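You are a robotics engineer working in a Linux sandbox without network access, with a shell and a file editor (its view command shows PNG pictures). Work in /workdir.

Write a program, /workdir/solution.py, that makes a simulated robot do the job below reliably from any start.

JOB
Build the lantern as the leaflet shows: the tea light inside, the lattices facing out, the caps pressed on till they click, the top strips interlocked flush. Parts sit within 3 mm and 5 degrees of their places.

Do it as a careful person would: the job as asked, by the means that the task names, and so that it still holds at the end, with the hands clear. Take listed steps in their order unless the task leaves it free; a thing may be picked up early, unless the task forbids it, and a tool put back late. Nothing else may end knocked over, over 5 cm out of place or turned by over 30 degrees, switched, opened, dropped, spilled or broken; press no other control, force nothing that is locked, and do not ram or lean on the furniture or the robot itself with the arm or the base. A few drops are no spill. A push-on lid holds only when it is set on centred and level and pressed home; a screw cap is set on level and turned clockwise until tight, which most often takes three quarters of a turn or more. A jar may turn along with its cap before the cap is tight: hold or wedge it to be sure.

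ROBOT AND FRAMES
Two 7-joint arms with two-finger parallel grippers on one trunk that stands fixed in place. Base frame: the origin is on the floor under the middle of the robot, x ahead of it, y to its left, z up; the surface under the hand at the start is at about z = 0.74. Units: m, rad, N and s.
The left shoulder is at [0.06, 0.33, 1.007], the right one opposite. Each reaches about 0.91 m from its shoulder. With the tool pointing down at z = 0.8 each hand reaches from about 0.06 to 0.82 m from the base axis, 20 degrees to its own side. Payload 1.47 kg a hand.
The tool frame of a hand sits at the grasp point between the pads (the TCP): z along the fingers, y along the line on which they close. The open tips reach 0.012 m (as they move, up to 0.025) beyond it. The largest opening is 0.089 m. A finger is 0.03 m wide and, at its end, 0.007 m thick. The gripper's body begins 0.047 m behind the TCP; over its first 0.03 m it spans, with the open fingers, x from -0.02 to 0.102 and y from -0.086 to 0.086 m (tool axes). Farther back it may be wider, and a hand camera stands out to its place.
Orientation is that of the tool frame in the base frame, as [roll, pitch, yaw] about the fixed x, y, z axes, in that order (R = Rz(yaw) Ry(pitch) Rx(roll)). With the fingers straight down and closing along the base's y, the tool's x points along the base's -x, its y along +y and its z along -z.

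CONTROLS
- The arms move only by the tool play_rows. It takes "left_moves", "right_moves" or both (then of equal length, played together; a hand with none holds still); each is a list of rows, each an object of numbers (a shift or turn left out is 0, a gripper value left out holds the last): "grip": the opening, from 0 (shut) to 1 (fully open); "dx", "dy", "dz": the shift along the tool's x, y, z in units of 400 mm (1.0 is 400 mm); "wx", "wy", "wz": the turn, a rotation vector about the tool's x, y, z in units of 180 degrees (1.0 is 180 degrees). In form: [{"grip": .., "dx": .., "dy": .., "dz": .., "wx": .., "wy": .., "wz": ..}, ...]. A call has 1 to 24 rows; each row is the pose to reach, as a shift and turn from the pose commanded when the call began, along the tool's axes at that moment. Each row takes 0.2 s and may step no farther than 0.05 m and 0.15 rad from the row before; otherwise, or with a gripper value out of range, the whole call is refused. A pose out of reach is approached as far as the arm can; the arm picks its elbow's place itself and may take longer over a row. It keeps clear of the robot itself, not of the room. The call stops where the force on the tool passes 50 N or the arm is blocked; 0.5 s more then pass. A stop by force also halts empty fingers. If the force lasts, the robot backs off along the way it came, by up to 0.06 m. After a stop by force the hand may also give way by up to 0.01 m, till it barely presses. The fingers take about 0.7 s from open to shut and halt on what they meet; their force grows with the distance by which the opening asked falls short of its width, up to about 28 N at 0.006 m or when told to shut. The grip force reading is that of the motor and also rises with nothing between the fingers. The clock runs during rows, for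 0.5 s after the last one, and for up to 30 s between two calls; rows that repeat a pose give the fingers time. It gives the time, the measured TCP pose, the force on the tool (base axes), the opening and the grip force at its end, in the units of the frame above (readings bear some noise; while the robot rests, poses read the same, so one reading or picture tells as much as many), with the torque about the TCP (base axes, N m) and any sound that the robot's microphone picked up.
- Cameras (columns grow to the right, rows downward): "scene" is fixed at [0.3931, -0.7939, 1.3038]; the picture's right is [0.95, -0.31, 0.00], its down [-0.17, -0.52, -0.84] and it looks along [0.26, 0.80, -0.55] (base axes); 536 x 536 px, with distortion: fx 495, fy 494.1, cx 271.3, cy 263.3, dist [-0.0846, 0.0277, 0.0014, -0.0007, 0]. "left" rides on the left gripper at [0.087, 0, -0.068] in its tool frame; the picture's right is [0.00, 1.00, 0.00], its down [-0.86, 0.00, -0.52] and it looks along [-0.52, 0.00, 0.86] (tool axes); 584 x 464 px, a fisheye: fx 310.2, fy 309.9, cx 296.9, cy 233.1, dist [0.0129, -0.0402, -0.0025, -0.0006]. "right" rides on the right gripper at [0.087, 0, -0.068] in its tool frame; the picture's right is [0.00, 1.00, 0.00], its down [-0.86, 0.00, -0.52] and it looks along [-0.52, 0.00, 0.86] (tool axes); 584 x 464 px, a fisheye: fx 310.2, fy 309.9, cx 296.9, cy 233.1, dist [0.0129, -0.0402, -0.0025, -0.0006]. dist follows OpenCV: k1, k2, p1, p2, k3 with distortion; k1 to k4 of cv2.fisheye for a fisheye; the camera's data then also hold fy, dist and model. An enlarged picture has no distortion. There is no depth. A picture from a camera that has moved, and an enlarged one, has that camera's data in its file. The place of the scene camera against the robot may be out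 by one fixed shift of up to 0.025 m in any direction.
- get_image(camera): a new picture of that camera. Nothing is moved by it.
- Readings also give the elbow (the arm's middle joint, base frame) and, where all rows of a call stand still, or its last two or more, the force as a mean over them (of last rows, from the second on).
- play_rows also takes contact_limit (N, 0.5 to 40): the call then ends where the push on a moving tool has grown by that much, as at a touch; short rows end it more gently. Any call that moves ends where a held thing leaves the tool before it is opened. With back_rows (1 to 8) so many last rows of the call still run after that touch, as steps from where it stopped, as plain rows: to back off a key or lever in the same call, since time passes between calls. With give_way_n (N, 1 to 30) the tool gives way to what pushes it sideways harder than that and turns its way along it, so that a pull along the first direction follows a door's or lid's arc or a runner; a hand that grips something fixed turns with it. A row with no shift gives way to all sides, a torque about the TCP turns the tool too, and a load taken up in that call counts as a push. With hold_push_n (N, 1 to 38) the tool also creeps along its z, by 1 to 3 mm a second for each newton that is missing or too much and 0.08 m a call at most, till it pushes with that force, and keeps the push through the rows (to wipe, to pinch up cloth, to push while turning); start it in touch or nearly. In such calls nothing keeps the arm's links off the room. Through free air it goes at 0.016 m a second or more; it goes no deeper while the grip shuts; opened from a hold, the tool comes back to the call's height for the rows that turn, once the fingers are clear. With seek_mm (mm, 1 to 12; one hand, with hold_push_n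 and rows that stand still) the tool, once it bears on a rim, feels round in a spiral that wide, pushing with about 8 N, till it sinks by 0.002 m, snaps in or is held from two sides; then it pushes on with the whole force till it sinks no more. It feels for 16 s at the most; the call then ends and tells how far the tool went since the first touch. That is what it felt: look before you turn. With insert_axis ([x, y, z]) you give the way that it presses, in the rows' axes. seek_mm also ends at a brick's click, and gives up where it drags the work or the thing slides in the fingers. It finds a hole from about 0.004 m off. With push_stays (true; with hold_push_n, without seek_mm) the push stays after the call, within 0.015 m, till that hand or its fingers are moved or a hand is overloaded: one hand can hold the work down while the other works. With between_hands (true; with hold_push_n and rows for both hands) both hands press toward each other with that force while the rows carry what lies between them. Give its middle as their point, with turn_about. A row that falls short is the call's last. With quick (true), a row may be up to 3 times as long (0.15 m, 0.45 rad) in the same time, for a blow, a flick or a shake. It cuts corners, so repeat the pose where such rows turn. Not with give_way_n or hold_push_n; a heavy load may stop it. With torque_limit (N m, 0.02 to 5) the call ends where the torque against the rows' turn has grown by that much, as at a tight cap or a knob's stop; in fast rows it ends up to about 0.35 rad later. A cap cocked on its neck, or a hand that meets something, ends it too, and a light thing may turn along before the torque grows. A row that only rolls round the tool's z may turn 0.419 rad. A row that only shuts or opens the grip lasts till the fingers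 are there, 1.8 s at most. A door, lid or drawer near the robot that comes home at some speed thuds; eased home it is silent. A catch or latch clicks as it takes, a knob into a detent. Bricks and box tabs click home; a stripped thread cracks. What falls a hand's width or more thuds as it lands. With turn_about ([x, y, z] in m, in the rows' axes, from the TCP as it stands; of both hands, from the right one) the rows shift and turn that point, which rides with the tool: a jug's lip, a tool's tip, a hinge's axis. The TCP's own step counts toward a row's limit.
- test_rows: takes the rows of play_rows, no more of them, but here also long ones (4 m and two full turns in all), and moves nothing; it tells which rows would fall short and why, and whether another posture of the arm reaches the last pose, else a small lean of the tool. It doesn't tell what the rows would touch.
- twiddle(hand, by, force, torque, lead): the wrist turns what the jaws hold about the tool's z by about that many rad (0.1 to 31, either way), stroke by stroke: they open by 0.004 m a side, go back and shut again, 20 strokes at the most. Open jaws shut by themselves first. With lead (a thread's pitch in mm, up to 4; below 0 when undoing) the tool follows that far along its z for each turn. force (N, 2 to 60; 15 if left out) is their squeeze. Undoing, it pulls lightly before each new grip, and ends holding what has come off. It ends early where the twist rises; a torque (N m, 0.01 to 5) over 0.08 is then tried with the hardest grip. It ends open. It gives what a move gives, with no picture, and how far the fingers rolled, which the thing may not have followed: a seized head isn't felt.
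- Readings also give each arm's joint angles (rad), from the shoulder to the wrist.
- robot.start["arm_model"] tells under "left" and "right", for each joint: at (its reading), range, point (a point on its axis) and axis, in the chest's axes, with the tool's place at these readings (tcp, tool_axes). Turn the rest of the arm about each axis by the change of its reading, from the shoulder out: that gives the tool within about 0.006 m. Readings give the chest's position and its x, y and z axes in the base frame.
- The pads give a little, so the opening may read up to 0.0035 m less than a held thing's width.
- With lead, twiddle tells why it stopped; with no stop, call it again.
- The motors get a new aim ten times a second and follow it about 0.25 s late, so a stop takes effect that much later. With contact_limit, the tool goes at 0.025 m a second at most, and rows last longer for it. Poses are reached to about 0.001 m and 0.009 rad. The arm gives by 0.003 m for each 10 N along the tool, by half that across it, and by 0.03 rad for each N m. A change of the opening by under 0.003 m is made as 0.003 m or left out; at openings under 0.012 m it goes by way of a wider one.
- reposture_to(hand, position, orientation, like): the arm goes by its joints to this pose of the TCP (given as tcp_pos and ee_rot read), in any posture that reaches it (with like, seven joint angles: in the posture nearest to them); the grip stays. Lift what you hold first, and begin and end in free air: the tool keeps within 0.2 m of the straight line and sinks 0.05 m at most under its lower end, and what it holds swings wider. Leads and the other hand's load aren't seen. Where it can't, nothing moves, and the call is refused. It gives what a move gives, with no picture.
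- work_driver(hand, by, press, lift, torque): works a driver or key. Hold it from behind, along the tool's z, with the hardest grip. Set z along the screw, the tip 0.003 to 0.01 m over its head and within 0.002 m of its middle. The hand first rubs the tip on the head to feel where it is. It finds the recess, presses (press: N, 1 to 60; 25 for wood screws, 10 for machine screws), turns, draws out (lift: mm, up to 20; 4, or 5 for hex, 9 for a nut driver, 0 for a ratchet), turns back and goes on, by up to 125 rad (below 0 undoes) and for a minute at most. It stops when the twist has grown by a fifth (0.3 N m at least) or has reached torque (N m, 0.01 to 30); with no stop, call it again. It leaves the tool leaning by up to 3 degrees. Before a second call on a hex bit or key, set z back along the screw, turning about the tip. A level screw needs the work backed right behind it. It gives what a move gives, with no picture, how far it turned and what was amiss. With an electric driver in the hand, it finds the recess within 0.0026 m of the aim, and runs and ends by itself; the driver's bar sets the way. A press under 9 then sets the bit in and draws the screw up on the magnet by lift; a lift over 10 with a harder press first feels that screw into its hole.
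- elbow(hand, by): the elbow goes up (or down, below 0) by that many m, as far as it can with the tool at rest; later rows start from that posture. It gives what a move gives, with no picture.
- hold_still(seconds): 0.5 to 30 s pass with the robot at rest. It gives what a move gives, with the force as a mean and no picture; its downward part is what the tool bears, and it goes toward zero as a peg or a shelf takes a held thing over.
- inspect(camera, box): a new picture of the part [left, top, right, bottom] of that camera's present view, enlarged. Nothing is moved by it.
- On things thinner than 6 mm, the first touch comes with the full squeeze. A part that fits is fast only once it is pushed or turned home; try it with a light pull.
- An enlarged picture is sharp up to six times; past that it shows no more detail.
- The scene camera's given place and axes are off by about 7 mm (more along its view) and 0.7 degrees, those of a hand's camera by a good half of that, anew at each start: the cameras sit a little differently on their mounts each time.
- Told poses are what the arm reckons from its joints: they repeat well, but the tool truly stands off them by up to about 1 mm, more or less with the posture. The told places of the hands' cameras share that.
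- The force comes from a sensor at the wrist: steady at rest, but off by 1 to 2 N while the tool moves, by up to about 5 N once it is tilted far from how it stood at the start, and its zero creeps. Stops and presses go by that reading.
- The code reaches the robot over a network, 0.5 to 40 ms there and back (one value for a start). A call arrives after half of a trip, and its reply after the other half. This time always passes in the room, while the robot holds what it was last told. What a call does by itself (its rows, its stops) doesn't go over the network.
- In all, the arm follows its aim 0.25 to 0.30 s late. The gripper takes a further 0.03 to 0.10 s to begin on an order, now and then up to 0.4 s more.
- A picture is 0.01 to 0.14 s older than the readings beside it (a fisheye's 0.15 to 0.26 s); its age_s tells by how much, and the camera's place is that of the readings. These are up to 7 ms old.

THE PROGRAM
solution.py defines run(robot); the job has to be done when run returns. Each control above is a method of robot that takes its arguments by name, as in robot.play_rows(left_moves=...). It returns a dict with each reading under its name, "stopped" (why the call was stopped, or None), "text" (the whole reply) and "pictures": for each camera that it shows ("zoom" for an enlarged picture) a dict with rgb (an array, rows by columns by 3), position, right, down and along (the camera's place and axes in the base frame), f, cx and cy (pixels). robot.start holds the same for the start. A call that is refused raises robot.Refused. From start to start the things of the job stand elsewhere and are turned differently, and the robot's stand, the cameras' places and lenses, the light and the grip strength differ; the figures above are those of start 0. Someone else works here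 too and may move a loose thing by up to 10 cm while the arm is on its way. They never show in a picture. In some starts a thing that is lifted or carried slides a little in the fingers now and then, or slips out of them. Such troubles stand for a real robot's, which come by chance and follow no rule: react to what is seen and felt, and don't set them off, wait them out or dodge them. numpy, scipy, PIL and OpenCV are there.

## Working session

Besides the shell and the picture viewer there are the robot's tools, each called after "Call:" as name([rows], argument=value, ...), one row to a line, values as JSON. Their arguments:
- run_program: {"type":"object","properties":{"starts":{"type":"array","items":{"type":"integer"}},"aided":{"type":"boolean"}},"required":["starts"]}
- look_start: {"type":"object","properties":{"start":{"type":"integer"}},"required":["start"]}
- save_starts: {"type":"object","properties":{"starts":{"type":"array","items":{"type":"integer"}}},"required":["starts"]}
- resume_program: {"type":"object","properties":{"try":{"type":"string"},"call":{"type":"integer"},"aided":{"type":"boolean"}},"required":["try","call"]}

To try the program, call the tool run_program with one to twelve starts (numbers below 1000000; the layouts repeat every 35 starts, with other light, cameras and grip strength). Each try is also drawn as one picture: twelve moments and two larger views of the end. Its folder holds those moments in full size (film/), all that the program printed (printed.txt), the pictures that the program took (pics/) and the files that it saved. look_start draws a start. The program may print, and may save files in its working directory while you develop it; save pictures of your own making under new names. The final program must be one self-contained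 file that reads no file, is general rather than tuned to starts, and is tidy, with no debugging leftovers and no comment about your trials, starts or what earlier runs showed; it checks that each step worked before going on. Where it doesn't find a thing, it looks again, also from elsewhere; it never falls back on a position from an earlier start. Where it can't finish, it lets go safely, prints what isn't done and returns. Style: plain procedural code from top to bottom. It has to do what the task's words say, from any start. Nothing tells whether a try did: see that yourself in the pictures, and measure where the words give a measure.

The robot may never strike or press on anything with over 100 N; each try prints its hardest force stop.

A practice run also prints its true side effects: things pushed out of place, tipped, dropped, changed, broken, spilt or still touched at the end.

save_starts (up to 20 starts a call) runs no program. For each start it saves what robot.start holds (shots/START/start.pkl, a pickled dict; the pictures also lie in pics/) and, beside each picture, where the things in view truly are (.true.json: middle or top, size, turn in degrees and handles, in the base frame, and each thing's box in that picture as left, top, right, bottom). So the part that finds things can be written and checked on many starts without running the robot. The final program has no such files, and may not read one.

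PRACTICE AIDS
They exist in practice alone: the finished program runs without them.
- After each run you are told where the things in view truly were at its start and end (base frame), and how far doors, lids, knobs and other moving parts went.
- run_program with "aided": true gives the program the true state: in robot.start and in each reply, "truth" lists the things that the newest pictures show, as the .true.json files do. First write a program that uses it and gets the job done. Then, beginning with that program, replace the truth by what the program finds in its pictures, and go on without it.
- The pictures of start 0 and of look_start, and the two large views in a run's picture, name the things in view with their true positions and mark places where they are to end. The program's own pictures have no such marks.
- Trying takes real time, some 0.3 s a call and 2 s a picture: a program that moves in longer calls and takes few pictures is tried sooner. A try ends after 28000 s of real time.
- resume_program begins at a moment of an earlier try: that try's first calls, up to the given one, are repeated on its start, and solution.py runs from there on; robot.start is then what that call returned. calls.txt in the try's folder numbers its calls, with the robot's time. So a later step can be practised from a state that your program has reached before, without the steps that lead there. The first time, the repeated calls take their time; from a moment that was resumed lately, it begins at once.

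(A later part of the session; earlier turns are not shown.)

```bash
cd /workdir && cat src/d_arm.py src/e_map.py src/f_find.py src/g_move.py
```

```text
# ---------------------------------------------------------------- the arms

HANDS = ("left", "right")
DOWN = np.diag([-1.0, 1.0, -1.0])
FULL_OPENING = 0.0888
UPPER_ARM, FOREARM, FOREARM_BEND, WRIST_OFFSET, WRIST_TO_TCP = 0.2977, 0.351, 0.2225, 0.0763, 0.2467

# What is known of the robot and the table; filled in by begin() and kept up to date as the work goes on.
cell = {}


class Trouble(Exception):
    """A step did not work out."""


def call(name, **arguments):
    try:
        reply = getattr(cell["robot"], name)(**arguments)
    except cell["robot"].Refused as refusal:
        raise Trouble("%s was refused: %s" % (name, refusal))
    if "left_tcp_pos" in reply:
        cell["reading"] = reply
    cell["snaps"] += str(reply.get("heard")).count("snap")
    return reply


def tool(hand):
    reading = cell["reading"]
    return pose(reading[hand + "_tcp_pos"], Rotation.from_euler("xyz", reading[hand + "_ee_rot"]).as_matrix())


def opening(hand):
    return cell["reading"][hand + "_width"]


def aim(position, yaw, lean=(0.0, 0.0)):
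    """A tool pose: fingers down, turned by yaw, then leant so that they point along lean (rad) as well."""
    return pose(position, turn((lean[1], -lean[0], 0)) @ turn(UP * yaw) @ DOWN)


def yaw_and_lean(hand, T):
    """The reverse of aim(). The yaw is counted so that the wrist's stop is never crossed between two poses."""
    fingers = T[:3, 2]
    lean = unit(fingers[:2]) * np.arccos(np.clip(-fingers[2], -1, 1))
    yaw = yaw_of(turn((-lean[1], lean[0], 0)) @ T[:3, :3] @ DOWN)
    out = T[:3, 3] - WRIST_TO_TCP * fingers - cell["shoulder"][hand]
    bearing = np.arctan2(out[1], out[0])
    return bearing + (yaw - bearing) % (2 * np.pi), lean


def wrist_places(hand, poses):
    """For tool poses: the middle of the wrist, and the way from there to the tool's axis."""
    fingers = poses[..., :3, 2]
    out = poses[..., :3, 3] - WRIST_TO_TCP * fingers - cell["shoulder"][hand]
    across = unit(out - dot(out, fingers)[..., None] * fingers)
    return cell["shoulder"][hand] + out - WRIST_OFFSET * across, across


def ease(hand, poses):
    """How far the arm is from its limits at these tool poses: below 0 is too near them, 1 or more is comfortable."""
    wrist, across = wrist_places(hand, poses)
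    out = wrist - cell["shoulder"][hand]
    stretch = np.linalg.norm(out, axis=-1)
    at_wrist = np.arccos(np.clip((FOREARM ** 2 + stretch ** 2 - UPPER_ARM ** 2) / (2 * FOREARM * stretch), -1, 1))
    slope = np.arctan2(dot(out, across), dot(out, poses[..., :3, 2])) - at_wrist
    roll_room = np.arccos(np.clip(-dot(poses[..., :3, 0], across), -1, 1))
    return np.min([(0.642 - stretch) / 0.06, (stretch - 0.2) / 0.06, (slope - FOREARM_BEND - 0.15) / 0.4,
                   (roll_room - 0.75) / 0.5, (wrist[..., 0] - 0.17) / 0.06], axis=0)


def between(hand, start, end, step=0.04, swing=0.12):
    """Poses from start (left out) to end, in steps of at most that length and turn."""
    (yaw0, lean0), (yaw1, lean1) = yaw_and_lean(hand, start), yaw_and_lean(hand, end)
    shift = end[:3, 3] - start[:3, 3]
    count = max(1, int(np.ceil(max(np.linalg.norm(shift) / step, (abs(yaw1 - yaw0) + np.linalg.norm(lean1 - lean0)) / swing))))
    return [aim(start[:3, 3] + f * shift, yaw0 + f * (yaw1 - yaw0), lean0 + f * (lean1 - lean0))
            for f in np.arange(1, count + 1) / count]


def play(hand, poses, width=None, **options):
    """Send the tool through the poses and keep track of its commanded pose. Returns why it was stopped, or None."""
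    for first in range(0, len(poses), 24):
        chunk, start = poses[first:first + 24], cell["command"][hand]
        steps = [to_vector(inverse(start) @ T) / ([0.4] * 3 + [np.pi] * 3) for T in chunk]
        rows = [dict(zip(("dx", "dy", "dz", "wx", "wy", "wz"), step.tolist())) for step in steps]
        if width is not None:
            rows[0]["grip"] = float(np.clip(width / FULL_OPENING, 0, 1))
        stopped = call("play_rows", **{hand + "_moves": rows}, **options)["stopped"]
        cell["command"][hand] = chunk[-1]
        if stopped:
            way = unit(chunk[-1][:3, 3] - start[:3, 3])
            on_line = shifted(start, way * dot(tool(hand)[:3, 3] - start[:3, 3], way))
            cell["command"][hand] = on_line if "line" in stopped else tool(hand)
            return stopped
    return None


# ---------------------------------------------------------------- the table, seen from above

MAP_CORNER, MAP_STEP, MAP_SIZE = np.array([0.2, -0.75]), 2 * MM, (450, 800)


def map_points(z, every=1):
    """The places of the map's cells; rows go along x, columns along y."""
    cells = np.moveaxis(np.mgrid[:MAP_SIZE[0]:every, :MAP_SIZE[1]:every], 0, -1)
    return np.dstack([MAP_CORNER + cells * MAP_STEP, np.full(cells.shape[:2], z)])


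def tints(picture):
    """Per pixel: how much redder it is than the green table top, how surely it shows that top (above 0: it does),
    and how much bluer and brighter it is."""
    if "tints" not in picture:
        image = cv2.GaussianBlur(picture["rgb"].astype(np.float32), (0, 0), 0.8)
        logs = np.log(image + 8)
        red, blue, bright = logs[..., 0] - logs[..., 1], logs[..., 2] - logs[..., 1], logs[..., 1]
        lit = (image[..., 1] > 36) & (image[..., 0] < 245)
        green = lit & (red < -0.04) & (blue < -0.03) & (red + blue < -0.15)
        if green.mean() > 0.02:
            cell["green"] = [np.median(tint[green]) for tint in (red, blue, bright)]
        red, blue, bright = (tint - usual for tint, usual in zip((red, blue, bright), cell["green"]))
        bare = np.minimum(0.065 - 0.5 * (red + blue), 0.19 - red)
        picture["tints"] = np.dstack([red, np.where(lit, bare, -0.05), blue, bright]).astype(np.float32)
    return picture["tints"]


def from_above(picture, image, points, outside):
    uv = project(picture, points).astype(np.float32)
    return cv2.remap(image, uv, None, cv2.INTER_LINEAR, borderMode=cv2.BORDER_CONSTANT, borderValue=(outside,) * 3)


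def calibrate(pictures, table):
    """Find how a hand's camera really sits on its mount, and the table's height: they are right
    when the mottle of the table top agrees between all the pictures."""
    count = len(pictures)
    prior = np.zeros((6 * count + 1,) * 2)
    prior[:-1, :-1] = (np.kron(np.ones((count, count)), np.diag([4 * MM] * 3 + [0.007] * 3) ** 2)
                       + np.kron(np.eye(count), np.diag([0.3 * MM] * 3 + [0.001] * 3) ** 2))
    prior[-1, -1] = (10 * MM) ** 2
    state = np.zeros(6 * count + 1)
    for blur in (3.0, 3.0, 2.0, 2.0, 1.2, 1.2, 1.0, 1.0):
        points = map_points(table + state[-1], 2)
        mottles, weights = [], []
        for k, picture in enumerate(pictures):
            picture["camera"] = told_camera(picture) @ from_vector(state[6 * k:6 * k + 6])
            red, bare = np.moveaxis(from_above(picture, cv2.GaussianBlur(tints(picture)[..., :2], (0, 0), 1), points, -1), -1, 0)
            steep = unit(picture["camera"][:3, 3] - points)[..., 2] > 0.55
            good = ndimage.binary_erosion((bare > 0.015) & steep, iterations=2).astype(float)
            fine, coarse = (ndimage.gaussian_filter(red * good, s) / (ndimage.gaussian_filter(good, s) + 1e-6) for s in (blur, 3 * blur))
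            mottles.append(fine - coarse)
            weights.append(ndimage.binary_erosion(good, iterations=int(2 * blur) + 1))
        mottles, weights = np.array(mottles), np.array(weights, float)
        shares = weights / np.maximum(weights.sum(0), 1)
        slope_x, slope_y = ((shares * g).sum(0) for g in np.gradient(mottles, 2 * MAP_STEP, axis=(1, 2)))
        errors = (mottles - (shares * mottles).sum(0)) * weights
        normal, gradient, mean = np.zeros_like(prior), np.zeros_like(state), np.zeros((*slope_x.shape, len(state)), np.float32)
        for k, picture in enumerate(pictures):
            rays, axes = points - picture["camera"][:3, 3], picture["camera"][:3, :3]
            slope = np.dstack([slope_x, slope_y, -(slope_x * rays[..., 0] + slope_y * rays[..., 1]) / rays[..., 2]])
            change = np.dstack([-slope @ axes, -np.cross(rays, slope) @ axes, slope[..., 2]]) * weights[k][..., None]
            own = np.r_[6 * k:6 * k + 6, len(state) - 1]
            normal[np.ix_(own, own)] += np.tensordot(change, change, ((0, 1), (0, 1)))
            gradient[own] += np.tensordot(errors[k], change, 2)
            mean[..., own] += change * np.sqrt(shares[k])[..., None]
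        mean = mean.reshape(-1, len(state)).astype(float)
        variance = 10 * blur ** 2 * (errors ** 2).sum() / weights.sum()
        state -= np.linalg.solve((normal - mean.T @ mean) / variance + np.linalg.inv(prior),
                                 gradient / variance + np.linalg.solve(prior, state))
    return from_vector(state[:-1].reshape(count, 6).mean(0)), table + state[-1]


# Footprints in mm: half length, half width (None if round) and half the opening.
FOOTPRINTS = {"leaflet": (96, 211, 0), "panel rack": (113, 62, 0), "post rack": (122, 23, 0), "base": (74, 74, 0),
              "frame": (70, 70, 42), "light": (19, None, 0), "lower strip": (56, 4, 0), "cap": (10, None, 0)}


def occupancy(pictures, z):
    """A map at that height: 1 where no picture shows bare table through the cell, -1 where one does."""
    points = map_points(z)
    bare = np.max([from_above(picture, tints(picture)[..., 1], points, -1) for picture in pictures], axis=0)
    return np.clip((0.022 - bare) / 0.02, -1, 1).astype(np.float32)


def table_area(occupied):
    """The cells of the green top."""
    labels, _ = ndimage.label(ndimage.binary_opening(occupied < 0, iterations=2))
    largest = labels == np.argmax(np.bincount(labels.ravel())[1:]) + 1
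    hull = cv2.convexHull(cv2.findNonZero(largest.astype(np.uint8)))
    return ndimage.binary_erosion(cv2.fillConvexPoly(np.zeros(MAP_SIZE, np.uint8), hull, 1), border_value=1)


def note_table(area):
    """Keep the green top's cells, how far each is from its edge, and the table's box, which takes in the wooden border."""
    middle, size, angle = cv2.minAreaRect(map_points(0)[area][:, :2].astype(np.float32))
    cell.update(area=area, inland=ndimage.distance_transform_edt(np.pad(area, 1))[1:-1, 1:-1] * MAP_STEP,
                top=(level(*middle, cell["table"] - 0.05, angle * DEG), np.r_[np.array(size) / 2 + 0.019, 0.05]))


def map_cells(points):
    return np.clip(np.round((points[..., :2] - MAP_CORNER) / MAP_STEP).astype(int), 0, np.array(MAP_SIZE) - 1)


def on_table(points, margin):
    """Which points lie over the green top, at least that far from its edge."""
    return cell["inland"][tuple(np.moveaxis(map_cells(points), -1, 0))] > margin


def outside_by(footprint, x, y):
    """How far points lie outside a footprint (half length, half width or None if round, half opening), in mm."""
    length, width, hole = footprint
    distance = np.hypot(x, y) - length if width is None else np.maximum(abs(x) - length, abs(y) - width)
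    return np.maximum(distance, hole - np.maximum(abs(x), abs(y))) if hole else distance


def footprint_cells(footprint, T, margin):
    local = apply(inverse(T), map_points(T[2, 3])) / MM
    return outside_by(footprint, local[..., 0], local[..., 1]) < margin


def match_footprint(occupied, footprint):
    """The best place for a footprint in the map: its score (1 at most) and its pose on the table."""
    reach = int((np.hypot(footprint[0], footprint[1] or 0) + 10) * MM / MAP_STEP)
    x, y = np.mgrid[-reach:reach + 1, -reach:reach + 1] * MAP_STEP / MM
    period = np.pi / 2 if footprint[0] == footprint[1] else np.pi

    def best_at(yaw):
        distance = outside_by(footprint, x * np.cos(yaw) + y * np.sin(yaw), y * np.cos(yaw) - x * np.sin(yaw))
        solid, rim = np.clip(-distance / 2, 0, 1), np.clip(np.minimum(distance, 9 - distance) / 2, 0, 1)
        scores = cv2.filter2D(occupied, -1, (solid / solid.sum() - rim / rim.sum()) / 2, borderType=cv2.BORDER_CONSTANT)
        at = np.unravel_index(np.argmax(scores), scores.shape)
        return scores[at], yaw, at

    score, yaw, at = best_at(0.0)
    if footprint[1] is not None:
        score, yaw, at = max(best_at(a) for a in np.arange(0, period, 3 * DEG))
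        score, yaw, at = max(best_at(yaw + a * DEG) for a in (-1.5, -0.75, 0, 0.75, 1.5))
    return score, level(*(MAP_CORNER + np.array(at) * MAP_STEP), cell["table"], wrap(yaw, period))


def take_footprint(occupied, name, least):
    """Find one such thing in the map and strike it out there. Returns its pose, or None."""
    score, T = match_footprint(occupied, FOOTPRINTS[name])
    if score < least:
        return None
    occupied[footprint_cells(FOOTPRINTS[name], T, 4) & (occupied > -0.5)] = 0
    return T


def take_strangers(occupied, pictures):
    """Boxes round the broad things that are left in the map, as high as the pictures allow them to be."""
    labels, count = ndimage.label(ndimage.binary_opening(occupied > 0, np.ones((11, 11))))
    boxes = []
    for cells in (labels == k + 1 for k in range(count)):
        if cells.sum() * (MAP_STEP / MM) ** 2 < 2500:
            continue
        cells = ndimage.binary_dilation(cells, np.ones((3, 3)), iterations=15, mask=occupied > 0)
        points, height = map_points(cell["table"])[cells][::7], 0.02
        while height < 0.3 and np.mean(np.max([from_above(picture, tints(picture)[..., 1], (points + UP * height)[None], -1)
                                               for picture in pictures], axis=0) < 0.02) > 0.04:
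            height += 0.02
        middle, size, angle = cv2.minAreaRect(points[:, :2].astype(np.float32))
        boxes.append((level(*middle, cell["table"] + height / 2, angle * DEG), np.r_[np.array(size) / 2 + 0.01, height / 2]))
        occupied[ndimage.binary_dilation(cells, iterations=2)] = 0
    return boxes


def leaflet_boxes(T):
    """The leaflet leans back from the front edge of its footprint."""
    sheet = T @ pose((-0.095, 0, 0), turn((0, 30 * DEG, 0)))
    return placed(sheet, [box(-4, 60, -212, 212, 0, 300)]) + placed(T, [box(-20, 97, -212, 212, 0, 120)])


def find_things(pictures):
    """Find the kit's parts, and the boxes of all else that stands on the table."""
    occupied = occupancy(pictures, cell["table"] + 7 * MM)
    note_table(table_area(occupied))
    occupied *= cell["area"]
    found = {name: take_footprint(occupied, name, 0.55) for name in ("leaflet", "panel rack", "base", "frame", "post rack")}
    fixtures, parts = take_strangers(occupied, pictures), []
    if found["leaflet"] is not None:
        fixtures += leaflet_boxes(found["leaflet"])
    for kind, pitch, height, yaw in (("post", 65, 17, 0.0), ("panel", 60, 4, -np.pi / 2)):
        if found[kind + " rack"] is not None:
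            length, width, _ = FOOTPRINTS[kind + " rack"]
            fixtures += placed(found[kind + " rack"], [box(-length, length, -width, width, 0, 17)])
            parts += [(kind, found[kind + " rack"] @ level((k - 1.5) * pitch * MM, 0, height * MM, yaw)) for k in range(4)]
    parts += [(kind, found[kind]) for kind in ("base", "frame")]
    for kind, count in (("light", 1), ("lower strip", 4), ("cap", 4)):
        parts += [(kind, take_footprint(occupied, kind, 0.62)) for _ in range(count)]
    return [dict(kind=kind, pose=T) for kind, T in parts if T is not None], fixtures


# ---------------------------------------------------------------- moving without touching

def tip_reach(width):
    """How far the finger tips stand beyond the TCP at this opening."""
    return 0.0253 - 0.055 + np.sqrt(0.055 ** 2 - (width / 2 - 0.0095) ** 2)


def gripper_boxes(width):
    w, tip = width / 2 / MM, tip_reach(width) / MM
    boxes = [box(-22, 22, -52, 52, -80, -47), box(-38, 38, -52, 52, -150, -80), box(-58, -35, -20, 20, -120, -80),
             box(76, 106, -16, 16, -95, -58), box(35, 100, -15, 15, -125, -80), box(-50, 50, -50, 50, -300, -150)]
    for s in (1, -1):
        boxes += [box(-15, 15, s * w, s * (w + 7), tip - 38, tip), box(-11, 11, s * w, s * (w + 15), tip - 50, tip - 8),
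                  box(-11, 11, s * w, s * (w + 30), tip - 60, tip - 33), box(-11, 11, s * w, s * (w + 48), -85, tip - 48)]
    return boxes


def solid(part):
    return placed(part["pose"], SHAPES[part["kind"]]["boxes"])


def obstacles(*spared):
    """The boxes of all that stands on the table, and of the table itself."""
    boxes = [cell["top"]] + cell["fixtures"]
    for part in cell["parts"]:
        if not part.get("lost") and not any(part is other for other in spared):
            boxes += solid(part)
    return boxes


def gaps(poses, boxes, others):
    """For each pose, how far the boxes that ride with it stay from the other boxes (0.03 m at most)."""
    if len(poses) > 400:
        return np.concatenate([gaps(poses[k:k + 400], boxes, others) for k in range(0, len(poses), 400)])
    A, a = np.asarray(poses)[:, None] @ np.array([T for T, _ in boxes]), np.array([half for _, half in boxes])
    B, b = np.array([T for T, _ in others]), np.array([half for _, half in others])
    middles = np.einsum("mji,nkmj->nkmi", B[:, :3, :3], A[:, :, None, :3, 3] - B[:, :3, 3])
    rough = np.linalg.norm(np.maximum(abs(middles) - b, 0), axis=-1) - np.linalg.norm(a, axis=1)[:, None]
    n, k, m = np.nonzero(rough < 0.03)
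    own = A[n, k, :3, :3].transpose(0, 2, 1) @ B[m, :3, :3]
    crossed = unit(np.cross(np.eye(3)[:, None], own[:, None])).reshape(-1, 9, 3)
    axes = np.concatenate([np.broadcast_to(np.eye(3), own.shape), own, crossed], axis=1)
    apart = abs(dot(axes, middles[n, k, m, None])) - dot(abs(axes), b[m, None]) - dot(abs(axes @ own.transpose(0, 2, 1)), a[k, None])
    result = np.full(len(A), 0.03)
    np.minimum.at(result, n, np.where(dot(axes, axes) > 0.5, apart, -1).max(axis=1, initial=-1))
    return result


def room(hand, poses, width, others, load=()):
    """The clearance of the hand, its load and its wrist at each pose."""
    poses = np.asarray(poses)
    wrists = shifted(np.broadcast_to(np.eye(4), poses.shape), wrist_places(hand, poses)[0])
    return np.minimum(gaps(poses, gripper_boxes(width) + list(load), others), gaps(wrists, [box(*[-55, 55] * 3)], others))


def find_way(hand, start, goal, width, others, load):
    """Poses to pass on the way to the goal (the last of them), or None."""
    ends = np.array([start, goal])
    end_room, end_ease = room(hand, ends, width, others, load), ease(hand, ends)

    def free(stops, slack):
        poses = np.array([T for a, b in zip([start] + stops, stops) for T in between(hand, a, b, 0.012, 0.07)])
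        if ease(hand, poses).min() < min(0.05, end_ease.min() - 0.02):
            return False
        from_ends = np.linalg.norm(poses[:, None, :3, 3] - ends[:, :3, 3], axis=-1)
        least = np.maximum(end_room - slack, np.minimum(end_room - 0.001, 0.0015))
        needed = np.minimum(0.018, (least + 0.2 * np.maximum(from_ends - 0.03 - 5 * slack, 0)).min(axis=1))
        return all((room(hand, poses[k::4], width, others, load) > needed[k::4]).all() for k in range(min(4, len(poses))))

    def raised(T, height, spread):
        yaw, lean = yaw_and_lean(hand, T)
        inward = unit((cell["shoulder"][hand] - T[:3, 3]) * (1, 1, 0))
        place = np.r_[T[:2, 3], max(height, T[2, 3])] + spread * (0.1 * random.random() * inward + random.normal(0, 0.03, 3))
        return aim(place, yaw, lean * (1 - spread * random.random()) - spread * 0.4 * random.random() * inward[:2])

    random = np.random.default_rng(0)
    lowest = min(start[2, 3], goal[2, 3])
    ways = [[goal]] + [[raised(start, z, 0), raised(goal, z, 0), goal] for z in np.arange(lowest + 0.03, 1.15, 0.03)]
    ways += [[raised(start, z, spread), raised(goal, z, spread), goal]
             for spread in np.linspace(0.1, 1.5, 150) for z in [random.uniform(lowest, 1.17)]]
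    return next((stops for slack in (0.001, 0.004, 0.012) for stops in ways if free(stops, slack)), None)


def load_of(hand):
    held = cell["held"].get(hand)
    return placed(held["grip"], SHAPES[held["kind"]]["boxes"]) if held else []


def go(hand, goal, width=None):
    """Take the hand to the goal through free air. Returns whether it got there."""
    start, held = cell["command"][hand], cell["held"].get(hand)
    stops = find_way(hand, start, goal, max(opening(hand), width or 0), obstacles(held), load_of(hand))
    if stops is None:
        raise Trouble("no free way for the %s hand" % hand)
    stopped = play(hand, [T for a, b in zip([start] + stops, stops) for T in between(hand, a, b) + [b]], width)
    miss = to_vector(inverse(cell["command"][hand]) @ tool(hand))
    astray = np.linalg.norm(miss[:3]) > 0.008 or np.linalg.norm(miss[3:]) > 0.04
    cell["command"][hand] = cell["command"][hand] @ from_vector(miss * (1 if astray else 0.4))
    check_hold(hand)
    return not stopped and not astray


def winding(hand):
    """How far the shoulder's first joint is turned from the middle of its range."""
    return abs(cell["reading"][hand + "_joint angles"][0])


def park(hand):
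    """Take the hand out to the side, and unwind its shoulder there if need be: at once, or else bit by bit."""
    T, side = PARKED[hand], 1 if hand == "left" else -1
    if np.linalg.norm(tool(hand) - T) > 0.1:
        go(hand, T)
    relaxed, share = np.array([0, -0.4, 0.65 * side, 1.9, 0.25 * side, 1.55, 0]), 1.0
    for _ in range(6):
        if winding(hand) < 1.0 and np.linalg.norm(tool(hand) - T) < 0.1:
            break
        angles = np.array(cell["reading"][hand + "_joint angles"])
        print("  unwind", hand, angles, share)
        try:
            call("reposture_to", hand=hand, position=T[:3, 3].tolist(), orientation=Rotation.from_matrix(T[:3, :3]).as_euler("xyz").tolist(),
                 like=(angles + share * (relaxed - angles)).tolist())
            cell["command"][hand], share = tool(hand), 1.0
        except Trouble:
            share /= 2
        check_hold(hand)


def travel(hand, goal, width=None):
    """Take the hand to the goal, with the other one out of the way."""
    park(HANDS[hand == "left"])
    for again in (False, True):
        if again or winding(hand) > 1.6:
            park(hand)
        if go(hand, goal, width):
            return
    raise Trouble("the %s hand does not get there" % hand)


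def nudge(hand, change):
    """Move the hand a little, by a shift and turn in the base frame."""
    goal = change @ cell["command"][hand]
    play(hand, between(hand, cell["command"][hand], goal, 0.012, 0.05) + [goal])
    check_hold(hand)


def feel(hand, shift, force, step=0.005):
    """Go straight on by the shift, in steps that long, and stop at a touch of that force. Returns whether there was one."""
    count = int(np.linalg.norm(shift) / step) + 1
    stopped = play(hand, [shifted(cell["command"][hand], shift * (k + 1) / count) for k in range(count)], contact_limit=force)
    check_hold(hand)
    return bool(stopped)


def steady_force(hand):
    return np.array(call("hold_still", seconds=0.5)[hand + "_contact_force"])


def set_opening(hand, width):
    play(hand, [cell["command"][hand]], width)


def check_hold(hand):
    """Keep track of the held part, and notice if it has left the fingers."""
    part = cell["held"].get(hand)
    if part:
        part["pose"] = tool(hand) @ part["grip"]
        if opening(hand) < part["thickness"] - 4 * MM or "held thing" in (cell["reading"]["stopped"] or ""):
            del cell["held"][hand]
            part["lost"] = True
            raise Trouble("the %s is not in the fingers" % part["kind"])


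PARKED = {"left": aim((0.33, 0.6, 1.12), np.pi + 0.7), "right": aim((0.33, -0.6, 1.12), np.pi - 0.7)}
```

```bash
cd /workdir && cat src/h_look.py src/i_plan.py
```

```text
# ---------------------------------------------------------------- looking

# Where the left hand surveys the table from: x, y, z, yaw in degrees, lean along x and y. The right hand mirrors them.
SURVEY = [(0.38, 0.54, 1.10, 0, 0.55, 0), (0.58, 0.56, 1.06, 100, 0.1, 0), (0.68, 0.46, 1.10, 0, 0.55, 0),
          (0.60, 0.30, 1.08, 80, 0.3, 0.35), (0.66, 0.18, 1.10, 0, 0.55, 0), (0.52, 0.14, 1.06, -100, 0, 0),
          (0.42, 0.16, 1.10, -100, 0, -0.5), (0.45, 0.33, 1.06, 0, -0.1, 0)]
KIT = {"base": 1, "light": 1, "post": 4, "panel": 4, "frame": 1, "cap": 4, "lower strip": 4}


def begin(robot):
    start = robot.start
    cell.update(robot=robot, reading=start, table=0.74, parts=[], fixtures=[], held={}, snaps=0, surveys=0, green=(-0.2, -0.1, 4.8),
                shoulder={}, mount={}, camera_fix={}, command={}, lens=start["pictures"], top=box(250, 1350, -1500, 1500, 640, 740))
    for hand in HANDS:
        cell["shoulder"][hand] = np.array(start["chest position"]) + start["arm_model"][hand]["point"][0]
        cell["command"][hand] = tool(hand)
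    for hand in HANDS:
        centre_wrist(hand)
        play(hand, between(hand, cell["command"][hand], PARKED[hand]), FULL_OPENING)


def centre_wrist(hand):
    """Rise clear of the table and roll the tool to the middle of the last joint's range."""
    model = cell["robot"].start["arm_model"][hand]
    roll = -cell["reading"][hand + "_joint angles"][6] * np.sign(np.dot(model["axis"][6], model["tool_axes"][2]))
    start = cell["command"][hand]
    rise = max(0.0, 1.09 - start[2, 3])
    play(hand, [shifted(start, UP * rise * f) for f in np.linspace(0.2, 1, 5)]
         + [shifted(start, UP * rise) @ level(0, 0, 0, roll * f) for f in np.linspace(0, 1, 16)[1:]])


def survey():
    """Picture the whole table with both hands, each time from other places, and set their cameras right by these pictures."""
    pictures, tables = [], []
    wander = np.random.default_rng(cell["surveys"]).uniform(-1, 1, 3) * (0.02, 0.03, 15) * (cell["surveys"] > 0)
    cell["surveys"] += 1
    for hand, side in (("right", -1), ("left", 1)):
        own, mounts = [], []
        for x, y, z, yaw, lean_x, lean_y in np.array(SURVEY) + (wander[0], wander[1], 0, wander[2], 0, 0):
            travel(hand, aim((x, 0.065 + side * (y - 0.065), z), np.pi + side * yaw * DEG, (lean_x, side * lean_y)), FULL_OPENING)
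            own.append(call("get_image", camera=hand)["pictures"][hand])
            own[-1]["screens"] = finger_screens(tool(hand), opening(hand))
            mounts.append(to_vector(inverse(tool(hand)) @ told_camera(own[-1])))
        cell["mount"][hand] = from_vector(np.mean(mounts, axis=0))
        cell["camera_fix"][hand], table = calibrate(own, cell["table"])
        pictures += own
        tables.append(table)
    if not cell["parts"]:
        cell["table"] = np.mean(tables)
    return pictures


def take_stock():
    """List what stands on the table."""
    pictures = survey()
    cell["parts"], cell["fixtures"] = find_things(pictures)
    missing = [kind for kind, count in KIT.items() for _ in range(count - len(of_kind(kind)))]
    if missing and (cell["surveys"] < 3 or not all(of_kind(kind) for kind in KIT)):
        raise Trouble("not seen: " + ", ".join(missing))
    cell["colours"] = cell["backdrop"] = learn_colours(pictures)
    for strip in of_kind("lower strip"):
        tell_notches(strip, pictures)
    for post in of_kind("post"):
        tell_grooves(post, pictures)
    faces = [np.concatenate([roughness(panel, side, pictures) for panel in of_kind("panel")]) for side in (-1, 1)]
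    cell["roughness"] = np.mean([values.mean() for values in faces if len(values)])
    for panel in of_kind("panel"):
        tell_lattice(panel, pictures)
    cell["parts"] += [dict(kind=kind, pose=the_base()["pose"], lost=True) for kind in missing]


def finger_screens(T, width):
    """The pieces of a hand that stand in its own camera's view."""
    boxes = gripper_boxes(width)
    return placed(T, boxes[:1] + boxes[6:], 0.8 * MM)


def corners(boxes):
    signs = np.array(list(itertools.product((-1, 1), repeat=3)))
    return np.concatenate([apply(T, signs * half) for T, half in boxes])


def look(hand, points):
    """A picture from the hand's camera as it stands, enlarged as far as these points allow."""
    lens = cell["lens"][hand]
    told, fix = tool(hand) @ cell["mount"][hand], cell["camera_fix"][hand]
    local = apply(inverse(told @ fix), points)
    uv, size = pixels(lens, local), np.array(lens["rgb"].shape[1::-1])
    spare = np.minimum(lens["f"] * 0.01 / np.linalg.norm(local, axis=1)[:, None], 30)
    low, high = np.maximum((uv - spare).min(axis=0), 0), np.minimum((uv + spare).max(axis=0), size)
    half = max((high - low).max() / 2, 70)
    if half > 200:
        picture = call("get_image", camera=hand)["pictures"][hand]
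    else:
        middle = np.clip((low + high) / 2, half, size - half)
        picture = call("inspect", camera=hand, box=np.r_[middle - half, middle + half].astype(int).tolist())["pictures"]["zoom"]
    told[:3, 3] = picture["position"]
    picture["camera"] = told @ fix @ inverse(told) @ told_camera(picture)
    picture["tool"] = told @ inverse(cell["mount"][hand])
    picture["screens"] = finger_screens(picture["tool"], opening(hand))
    return picture


def screens_for(picture, *parts):
    """All that may hide some of these parts."""
    close = [other for other in cell["parts"] if not other.get("lost") and not any(other is part for part in parts)
             and np.linalg.norm(other["pose"][:2, 3] - parts[0]["pose"][:2, 3]) < 0.25]
    return picture.get("screens", []) + [B for other in close for B in solid(other)] + cell["fixtures"]


def best_fit(picture, form, guess, spread, screens, pivot=None):
    """Fit a shape near the guess, and search ever more widely as long as it matches badly. Returns its pose and match."""
    T, match = fit_shape(picture, form, guess, spread, screens, pivot, search=False)
    for scale, good in ((1, 0.97), (2.5, 0.8)):
        if match < good:
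            other, other_match = fit_shape(picture, form, guess, scale * np.array(spread), screens, pivot)
            if other_match > match + 0.02 * scale:
                T, match = other, other_match
    trace(picture, form, screens, guess, T, match, pivot)
    return T, match


def better_fit(picture, form, T, match, guesses, spread, screens, pivot=None):
    """The pose and match given, unless a fit from one of the other guesses is clearly better."""
    for guess in guesses:
        other, other_match = fit_shape(picture, form, guess, spread, screens, pivot)
        if other_match > match + 0.04:
            T, match = other, other_match
    trace(picture, form, screens, guesses[0], T, match, pivot)
    return T, match


def trace(*a):
    pass


def showing(part, pictures):
    """The pictures that have the part in view, the nearest first."""
    middle = corners(solid(part)).mean(0)
    return sorted((picture for picture in pictures if inside(picture, project(picture, middle), 40)),
                  key=lambda picture: np.linalg.norm(picture["camera"][:3, 3] - middle))


def tell_notches(part, pictures):
    """Weigh up whether a strip's notches face up or down. Returns whether that changed the belief."""
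    if not part["kind"].endswith("strip"):
        return False
    for picture in showing(part, pictures)[:6]:
        screens = screens_for(picture, part)
        T, _ = fit_shape(picture, SHAPES[part["kind"]], part["pose"], (1.5, 1.5, 0.5, 0.2, 0.2, 1), screens, search=False)
        for kind, sign in (("lower strip", 1), ("upper strip", -1)):
            tried, _ = fit_shape(picture, SHAPES[kind], T, (0.7, 0.7, 0.3, 0.1, 0.1, 0.3), screens, search=False)
            points, normals, weights = visible_edges(picture, SHAPES[kind], tried, screens)
            if len(points):
                part["notches"] = part.get("notches", 0) + sign * (edges_found(picture, apply(tried, points), normals) - 0.6) @ weights
    before, part["kind"] = part["kind"], "lower strip" if part.get("notches", 0) >= 0 else "upper strip"
    print("  side", part["kind"], round(part.get("notches", 0)))
    return part["kind"] != before


def groove_votes(post, picture):
    """For each face of the post: above 0 if the picture shows a dark groove along it, below 0 if it shows none."""
    screens, eye, votes = screens_for(picture, post), picture["camera"][:3, 3], np.zeros(4)
    T, _ = fit_shape(picture, SHAPES["post"], post["pose"], (1.5, 1.5, 0.5, 0.2, 0.2, 1), screens, search=False)
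    grey = np.log(picture["rgb"].astype(np.float32).mean(2) + 8)
    z, y = np.mgrid[120:18:-2.0, -8:8.1:0.5]
    for k in range(4):
        face = T @ level(0, 0, 0, k * np.pi / 2)
        points = apply(face, np.dstack([np.full_like(y, 11), y, z]) * MM)
        uv, sight = project(picture, points), unit(eye - points[25, 16]) @ face[:3, :3]
        rows = (inside(picture, uv) & ~hidden(eye, points.reshape(-1, 3), screens).reshape(y.shape)).all(axis=1)
        if sight[0] > max(0.1, 0.58 * abs(sight[1])) and rows.sum() >= 12:
            profile = np.median(from_above(picture, grey, points, 0)[rows], axis=0)
            darker = min(profile[:7].mean(), profile[-7:].mean()) - profile[9:-9].min()
            width = abs(np.linalg.det([uv[25, -1] - uv[25, 0], unit(uv[30, 16] - uv[20, 16])]))
            votes[k] = np.clip((darker - 0.21) / 0.1, -1 if width > 9 else 0, 2)
    return votes


def tell_grooves(post, pictures):
    """Find which way a post's grooves face; where the pictures leave a doubt, look at the faces in question."""
    votes = sum((groove_votes(post, picture) for picture in showing(post, pictures)), np.zeros(4))
    for attempt in range(4):
        margins = votes[:2] - votes[2:]
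        print("  grooves", votes)
        if abs(margins).min() >= 1.9:
            break
        face = np.argmin(abs(margins))
        outward = post["pose"][:3, :3] @ turn(UP * (face * np.pi / 2 + 0.5 * (-1) ** attempt))[:, 0]
        outward *= np.sign(3 * outward[2] + (-outward[0] if attempt < 2 else outward[0]))
        hand = view_from(apply(post["pose"], UP * 0.08), 0.24, -outward - UP * 0.9)
        votes += 2 * groove_votes(post, look(hand, corners(solid(post))))
    post["pose"] = post["pose"] @ level(0, 0, 0, np.argmax(votes + np.roll(votes, -1)) * np.pi / 2)
    print("  post", np.argmax(votes + np.roll(votes, -1)))


def roughness(panel, side, pictures):
    """How full of edges the pictures show points on that face of a panel."""
    points = apply(panel["pose"], np.array([(x, 3.2 * side, z) for x in range(-36, 37, 6) for z in range(24, 112, 6)]) * MM)
    values = []
    for picture in pictures:
        eye, uv = picture["camera"][:3, 3], project(picture, points)
        shown = inside(picture, uv) & (unit(eye - points) @ panel["pose"][:3, 1] * side > 0.3)
        column, row = uv[shown & ~hidden(eye, points, screens_for(picture, panel))].astype(int).T
        values.append(edge_maps(picture)[1][:, row, column].sum(0))
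    return np.concatenate(values)


def tell_lattice(panel, pictures):
    """Find which side of a panel has the lattice: it is full of edges, and the paper side is smooth."""
    front, back = (roughness(panel, side, pictures) - cell["roughness"] for side in (-1, 1))
    print("  lattice", round(front.sum()), len(front), round(back.sum()), len(back), cell["roughness"])
    if front.sum() < back.sum():
        panel["pose"] = panel["pose"] @ level(0, 0, 0, np.pi)


def view_from(point, distance, wanted, hands=HANDS):
    """Bring a camera to look at the point, as nearly along the wanted direction as the arms allow. Returns the hand."""
    options = []
    for hand in hands:
        mount = cell["mount"][hand]
        poses = np.array([aim((0, 0, 0), yaw, lean * np.array([np.cos(way), np.sin(way)]))
                          for yaw in np.arange(24) * np.pi / 12 for lean in (0.0, 0.2, 0.4, 0.6) for way in np.arange(8) * np.pi / 4])
        cameras = poses @ mount
        poses = shifted(poses, point - distance * cameras[:, :3, 2] - cameras[:, :3, 3])
        moves = np.linalg.norm(poses[:, :3] - cell["command"][hand][:3], axis=(1, 2))
        eases = ease(hand, poses)
        scores = 0.1 * np.minimum(eases, 1) - np.linalg.norm(cameras[:, :3, 2] - unit(np.array(wanted)), axis=1) - 0.05 * moves
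        options += [(score, hand, T) for score, T, e in zip(scores, poses, eases) if e > 0.1]
    others = obstacles()
    screens = [B for B in others if gaps([pose(point)], [box(*[-1, 1] * 3)], [B])[0] > 0.008]
    for _, hand, T in sorted(options, key=lambda option: -option[0]):
        if room(hand, [T], FULL_OPENING, others)[0] > 0.02 and not hidden((T @ cell["mount"][hand])[:3, 3], point[None], screens)[0]:
            travel(hand, T, FULL_OPENING)
            return hand
    raise Trouble("no place to look from")


# ---------------------------------------------------------------- choosing a grasp

def places(kind):
    """Where a part of this kind belongs, in the base's axes: (name of the place, pose), with every turn that is as good."""
    quarter = [level(0, 0, 0, k * np.pi / 2) for k in range(4)]
    any_turn = np.arange(12) * np.pi / 6
    if kind == "light":
        return [(0, level(0, 0, 16 * MM, yaw)) for yaw in any_turn]
    if kind == "post":
        return [(k, quarter[k] @ level(-55 * MM, -55 * MM, 22 * MM)) for k in range(4)]
    if kind == "panel":
        return [(k, quarter[k] @ level(0, -55 * MM, 22 * MM)) for k in range(4)]
    if kind == "frame":
        return [(0, quarter[k] @ level(0, 0, 147 * MM)) for k in range(4)]
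    if kind == "cap":
        return [(k, quarter[k] @ level(-55 * MM, -55 * MM, 161 * MM, yaw)) for k in range(4) for yaw in any_turn]
    return [(k, quarter[k] @ level(0, -21 * MM, 153 * MM, yaw)) for k in range(4) for yaw in (0, np.pi)]


def free_places(kind):
    taken = [part["place"] for part in seated() if part["kind"] == kind]
    if kind.endswith("strip"):
        lower = [part["place"] for part in seated() if part["kind"] == "lower strip"]
        if lower:
            taken += [k for k in range(4) if (k % 2 == lower[0] % 2) == (kind == "upper strip")]
    return [(name, seat) for name, seat in places(kind) if name not in taken]


def seated():
    return [part for part in cell["parts"] if "seat" in part]


def of_kind(kind):
    return [part for part in cell["parts"] if part["kind"] == kind]


def pinch(point, yaw, tilt, thickness, across=0.0, depth=0.0):
    """A grasp in the part's axes, with the pads' spot (across, depth behind their tips) at the point. Lengths in mm."""
    T = aim((0, 0, 0), yaw, -tilt * np.array([np.cos(yaw), np.sin(yaw)]))
    spot = np.array([across * MM, 0, tip_reach(thickness * MM) - depth * MM])
    T = shifted(T, np.array(point) * MM - T[:3, :3] @ spot)
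    return dict(pose=T, closing=T, thickness=thickness * MM, width=thickness * MM + 2 * SPARE, cost=tilt if tilt > 0 else -1.5 * tilt)


def askew(grasp, point, roll, swivel):
    """The grasp begun with the hand rolled or swivelled about the point, for more reach; the part turns to match as the fingers shut."""
    closing = pose(np.array(point) * MM, turn((roll, 0, swivel))) @ pose(-np.array(point) * MM) @ grasp["pose"]
    return dict(grasp, closing=closing, width=grasp["width"] + 0.044 * abs(np.tan(swivel)), cost=grasp["cost"] + 0.4 + abs(roll) + abs(swivel))


def low_pinch(x, y, lowest, yaw, tilt, thickness, aside=0.0):
    """A grasp whose lowest finger corner is at that height; when tilted, the pads take the part nearer to that corner."""
    across = -aside * np.clip(tilt / (25 * DEG), -1, 1)
    return pinch((x, y, lowest + 15 * abs(np.sin(tilt)) + across * np.sin(tilt)), yaw, tilt, thickness, across)


def grasps(kind):
    tilts = np.array([0, 10, 20, 30, 40, 45, 50, 55, -10, -20, -30]) * DEG
    half_turns, quarter_turns, any_turn = (np.arange(n) * 2 * np.pi / n for n in (2, 4, 24))
    if kind == "light":
        return [low_pinch(0, 0, 9, yaw, tilt, 38, 8) for yaw in any_turn for tilt in tilts]
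    if kind == "cap":
        return [low_pinch(0, 0, 3, yaw, tilt, 20, 9) for yaw in any_turn for tilt in tilts]
    if kind == "post":
        return [pinch((0, 0, 103), yaw, tilt, 22, depth=19) for yaw in quarter_turns for tilt in tilts]
    if kind == "panel":
        square = [pinch((0, 0, 103), yaw, tilt, 6, depth=19) for yaw in half_turns for tilt in tilts]
        return square + [askew(grasp, (0, 0, 103), roll * DEG, 0) for grasp in square for roll in (-3, 3)]
    if kind == "frame":
        return [low_pinch(56 * np.cos(side), 56 * np.sin(side), 2.5, side + np.pi / 2 + yaw, tilt, 28)
                for side in quarter_turns for yaw in half_turns for tilt in tilts[abs(tilts) < 25 * DEG]]
    choices = []
    for x, yaw, tilt, swivel in itertools.product((0, -40, 40), half_turns, tilts, (0, -15, 15, -30, 30, -45, 45)):
        grasp = low_pinch(x, 0, 3, yaw, tilt, 8, 3)
        grasp["cost"] += 0.35 * (x != 0)
        if not swivel or not x:
            choices.append(askew(grasp, (x, 0, 0), 0, swivel * DEG) if swivel else grasp)
    return choices


def grip_spots(kind):
    """Where any two fingers can take a part: a point (mm), the line on which they close, and the thickness there."""
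    x, y = np.eye(3)[:2]
    if kind in ROUND:
        point, thickness = ((0, 0, 9), 38) if kind == "light" else ((0, 0, 6), 20)
        return [(point, turn(UP * a) @ x, thickness) for a in np.arange(12) * np.pi / 12]
    if kind == "post":
        return [(z * UP + aside * np.cross(line, UP), line, 22) for line in (x, y) for aside in (-6, 0, 6) for z in (65, 103)]
    if kind == "panel":
        return [((u, 0, z), y, 6) for u in (-38, -19, 0, 19, 38) for z in (10, 36, 62, 88, 114) if abs(u) > 30 or abs(z - 62) > 30]
    if kind == "frame":
        return [(56 * line + 7 * UP, line, 28) for line in (x, -x, y, -y)]
    return [((u, 0, 8), y, 8) for u in (0, -40, 40)] + [((u, v, 8), UP, 16) for u in (0, -8, 8, -40, 40) for v in (-1.5, 1.5)]


@functools.cache
def any_grasps(kind):
    """Grasps from every side, for a part that has fallen. A round one may also be let go tilted, to settle by itself.
    A panel's free edge may also be taken aslant, with the fingers open wide; it lines up with them as it is lifted."""
    choices, middle = [], middle_of(kind)
    for (point, line, thickness), sign in itertools.product(grip_spots(kind), (1, -1)):
        first = unit(np.cross(line, UP if abs(line[2]) < 0.5 else (1, 0, 0)))
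        tried = []
        for angle, depth, across in itertools.product(np.arange(36) * 10 * DEG, (2.5, 5, 9, 14), (0, -8, 8, -12.5, 12.5)):
            fingers = turn(line * angle) @ first
            axes = np.c_[np.cross(sign * line, fingers), sign * line, fingers]
            T = pose(np.array(point) * MM - axes @ (across * MM, 0, tip_reach(thickness * MM) - depth * MM), axes)
            cost = 1 / depth + 0.01 * abs(across) + 2 * np.linalg.norm(np.array(point) * MM - middle)
            tried.append(dict(pose=T, closing=T, thickness=thickness * MM, width=thickness * MM + 2 * SPARE, cost=cost))
        poses, body = np.array([grasp["pose"] for grasp in tried]), SHAPES[kind]["boxes"]
        clear = np.minimum(gaps(poses, gripper_boxes(thickness * MM + 2 * SPARE), body), gaps(backed_off(poses), gripper_boxes(0), body)) > 4 * MM
        choices += itertools.compress(tried, clear)
    for grasp, tilt in itertools.product(choices * (kind in ROUND), (-25, 25)):
        tilted = pose(middle + UP * 0.007, turn(grasp["pose"][:3, 1] * tilt * DEG)) @ pose(-middle) @ grasp["pose"]
        choices.append(dict(grasp, pose=tilted, cost=grasp["cost"] + 0.2))
    for grasp, roll in itertools.product(choices * (kind == "panel"), (-28, 28)):
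        closing = grasp["pose"] @ pose(UP * 0.015, turn((roll * DEG, 0, 0))) @ pose(-UP * 0.015)
        if grasp["cost"] < 0.35 and gaps([closing, backed_off(closing, 0.02)], gripper_boxes(0.05), SHAPES[kind]["boxes"]).min() > 4 * MM:
            choices.append(dict(grasp, closing=closing, width=0.05, cost=grasp["cost"] + 1))
    return choices


# For each kind, in m: how far it rises to come free where it stood, and how far it sinks into its place.
LIFT = {"post": 0.022, "panel": 0.022}
SINK = {"light": 0.006, "post": 0.013, "panel": 0.125, "frame": 0.025, "cap": 0.011, "lower strip": 0.008, "upper strip": 0.016}
HOVER, BACK_OFF, SPARE = 0.012, 0.04, 0.007


def approach_height(kind):
    """How high over its place a part arrives; a panel has to clear the posts' pins as well."""
    return SINK[kind] + HOVER + (0.023 if kind == "panel" else 0)


def backed_off(T, by=BACK_OFF):
    return shifted(T, -by * T[..., :3, 2])


def clear_to_grip(hand, T, grasp, width, others, rise):
    """Whether the fingers, open that far, get to the pose and away, and the shut ones get that far up from it."""
    return (room(hand, [backed_off(T, BACK_OFF * f) for f in (0, 0.25, 0.5, 0.75, 1)], width, others).min() > 1.5 * MM
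            and room(hand, [shifted(T, UP * rise * f) for f in (0.3, 0.6, 1)], grasp["thickness"], others).min() > 1.5 * MM)


def clear_to_turn(part, grasp, others):
    """Whether the part has room to turn as the fingers shut on it."""
    swing = to_vector(grasp["closing"] @ inverse(grasp["pose"]))
    clear = gaps([part["pose"] @ from_vector(f * swing) for f in np.linspace(0, 1, 5)], SHAPES[part["kind"]]["boxes"], others[1:])
    return clear[0] < 0 or clear.min() > min(clear[0], 6 * MM) - 1 * MM


def workable(poses, width):
    """Whether the fingers point downward at these poses, and the gripper stays above the table unless it is beyond its edge."""
    middles, halves = np.array([(T[:3, 3], half) for T, half in gripper_boxes(width)]).transpose(1, 2, 0)
    lowest = (poses[:, 2, :3] @ middles - abs(poses[:, 2, :3]) @ halves).min(axis=1) + poses[:, 2, 3]
    return (poses[:, 2, 2] < -0.45) & ((lowest > cell["table"] + 1.5 * MM) | ~on_table(poses[:, :3, 3], 0))


def plan(part, targets, rise, others=None, choices=None):
    """The best hand, grasp and target (its number) for taking the part to one of the target poses, or None."""
    patience = 40 if choices else 2000
    choices, lift = choices or grasps(part["kind"]), LIFT.get(part["kind"], 0.01)
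    picks = part["pose"] @ np.array([grasp["closing"] for grasp in choices])
    usable = workable(picks, choices[0]["thickness"])
    choices, picks = list(itertools.compress(choices, usable)), picks[usable]
    if not choices:
        return None
    puts = np.array(targets)[:, None] @ np.array([grasp["pose"] for grasp in choices])
    t, g = np.nonzero([workable(put, choices[0]["thickness"]) for put in puts])
    costs, options = np.array([grasp["cost"] for grasp in choices]), []
    for hand in HANDS:
        at_pick = np.min([ease(hand, T) for T in (picks, backed_off(picks), shifted(picks, UP * lift))], axis=0)[g]
        at_put = np.min([ease(hand, T) for T in (puts[t, g], backed_off(puts[t, g]), shifted(puts[t, g], UP * rise))], axis=0)
        scores = 0.6 * np.minimum(at_pick, 0.4) + 0.6 * np.minimum(at_put, 0.6) + 0.02 * np.minimum(at_put + at_pick, 3) - costs[g]
        options += [(scores[k], hand, g[k], t[k]) for k in np.flatnonzero(np.minimum(at_pick, at_put) > 0)]
    others, can_pick, misses = others or obstacles(part), {}, 0
    for score, hand, g, t in sorted(options, reverse=True):
        grasp = choices[g]
        if (hand, g) not in can_pick:
            can_pick[hand, g] = clear_to_grip(hand, picks[g], grasp, grasp["width"], others, lift) and clear_to_turn(part, grasp, others)
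        if can_pick[hand, g] and clear_to_grip(hand, puts[t, g], grasp, grasp["thickness"] + 2 * SPARE, others, rise):
            return dict(hand=hand, grasp=grasp, target=t, score=score)
        misses += can_pick[hand, g]
        if misses > patience:
            break
    return None
```

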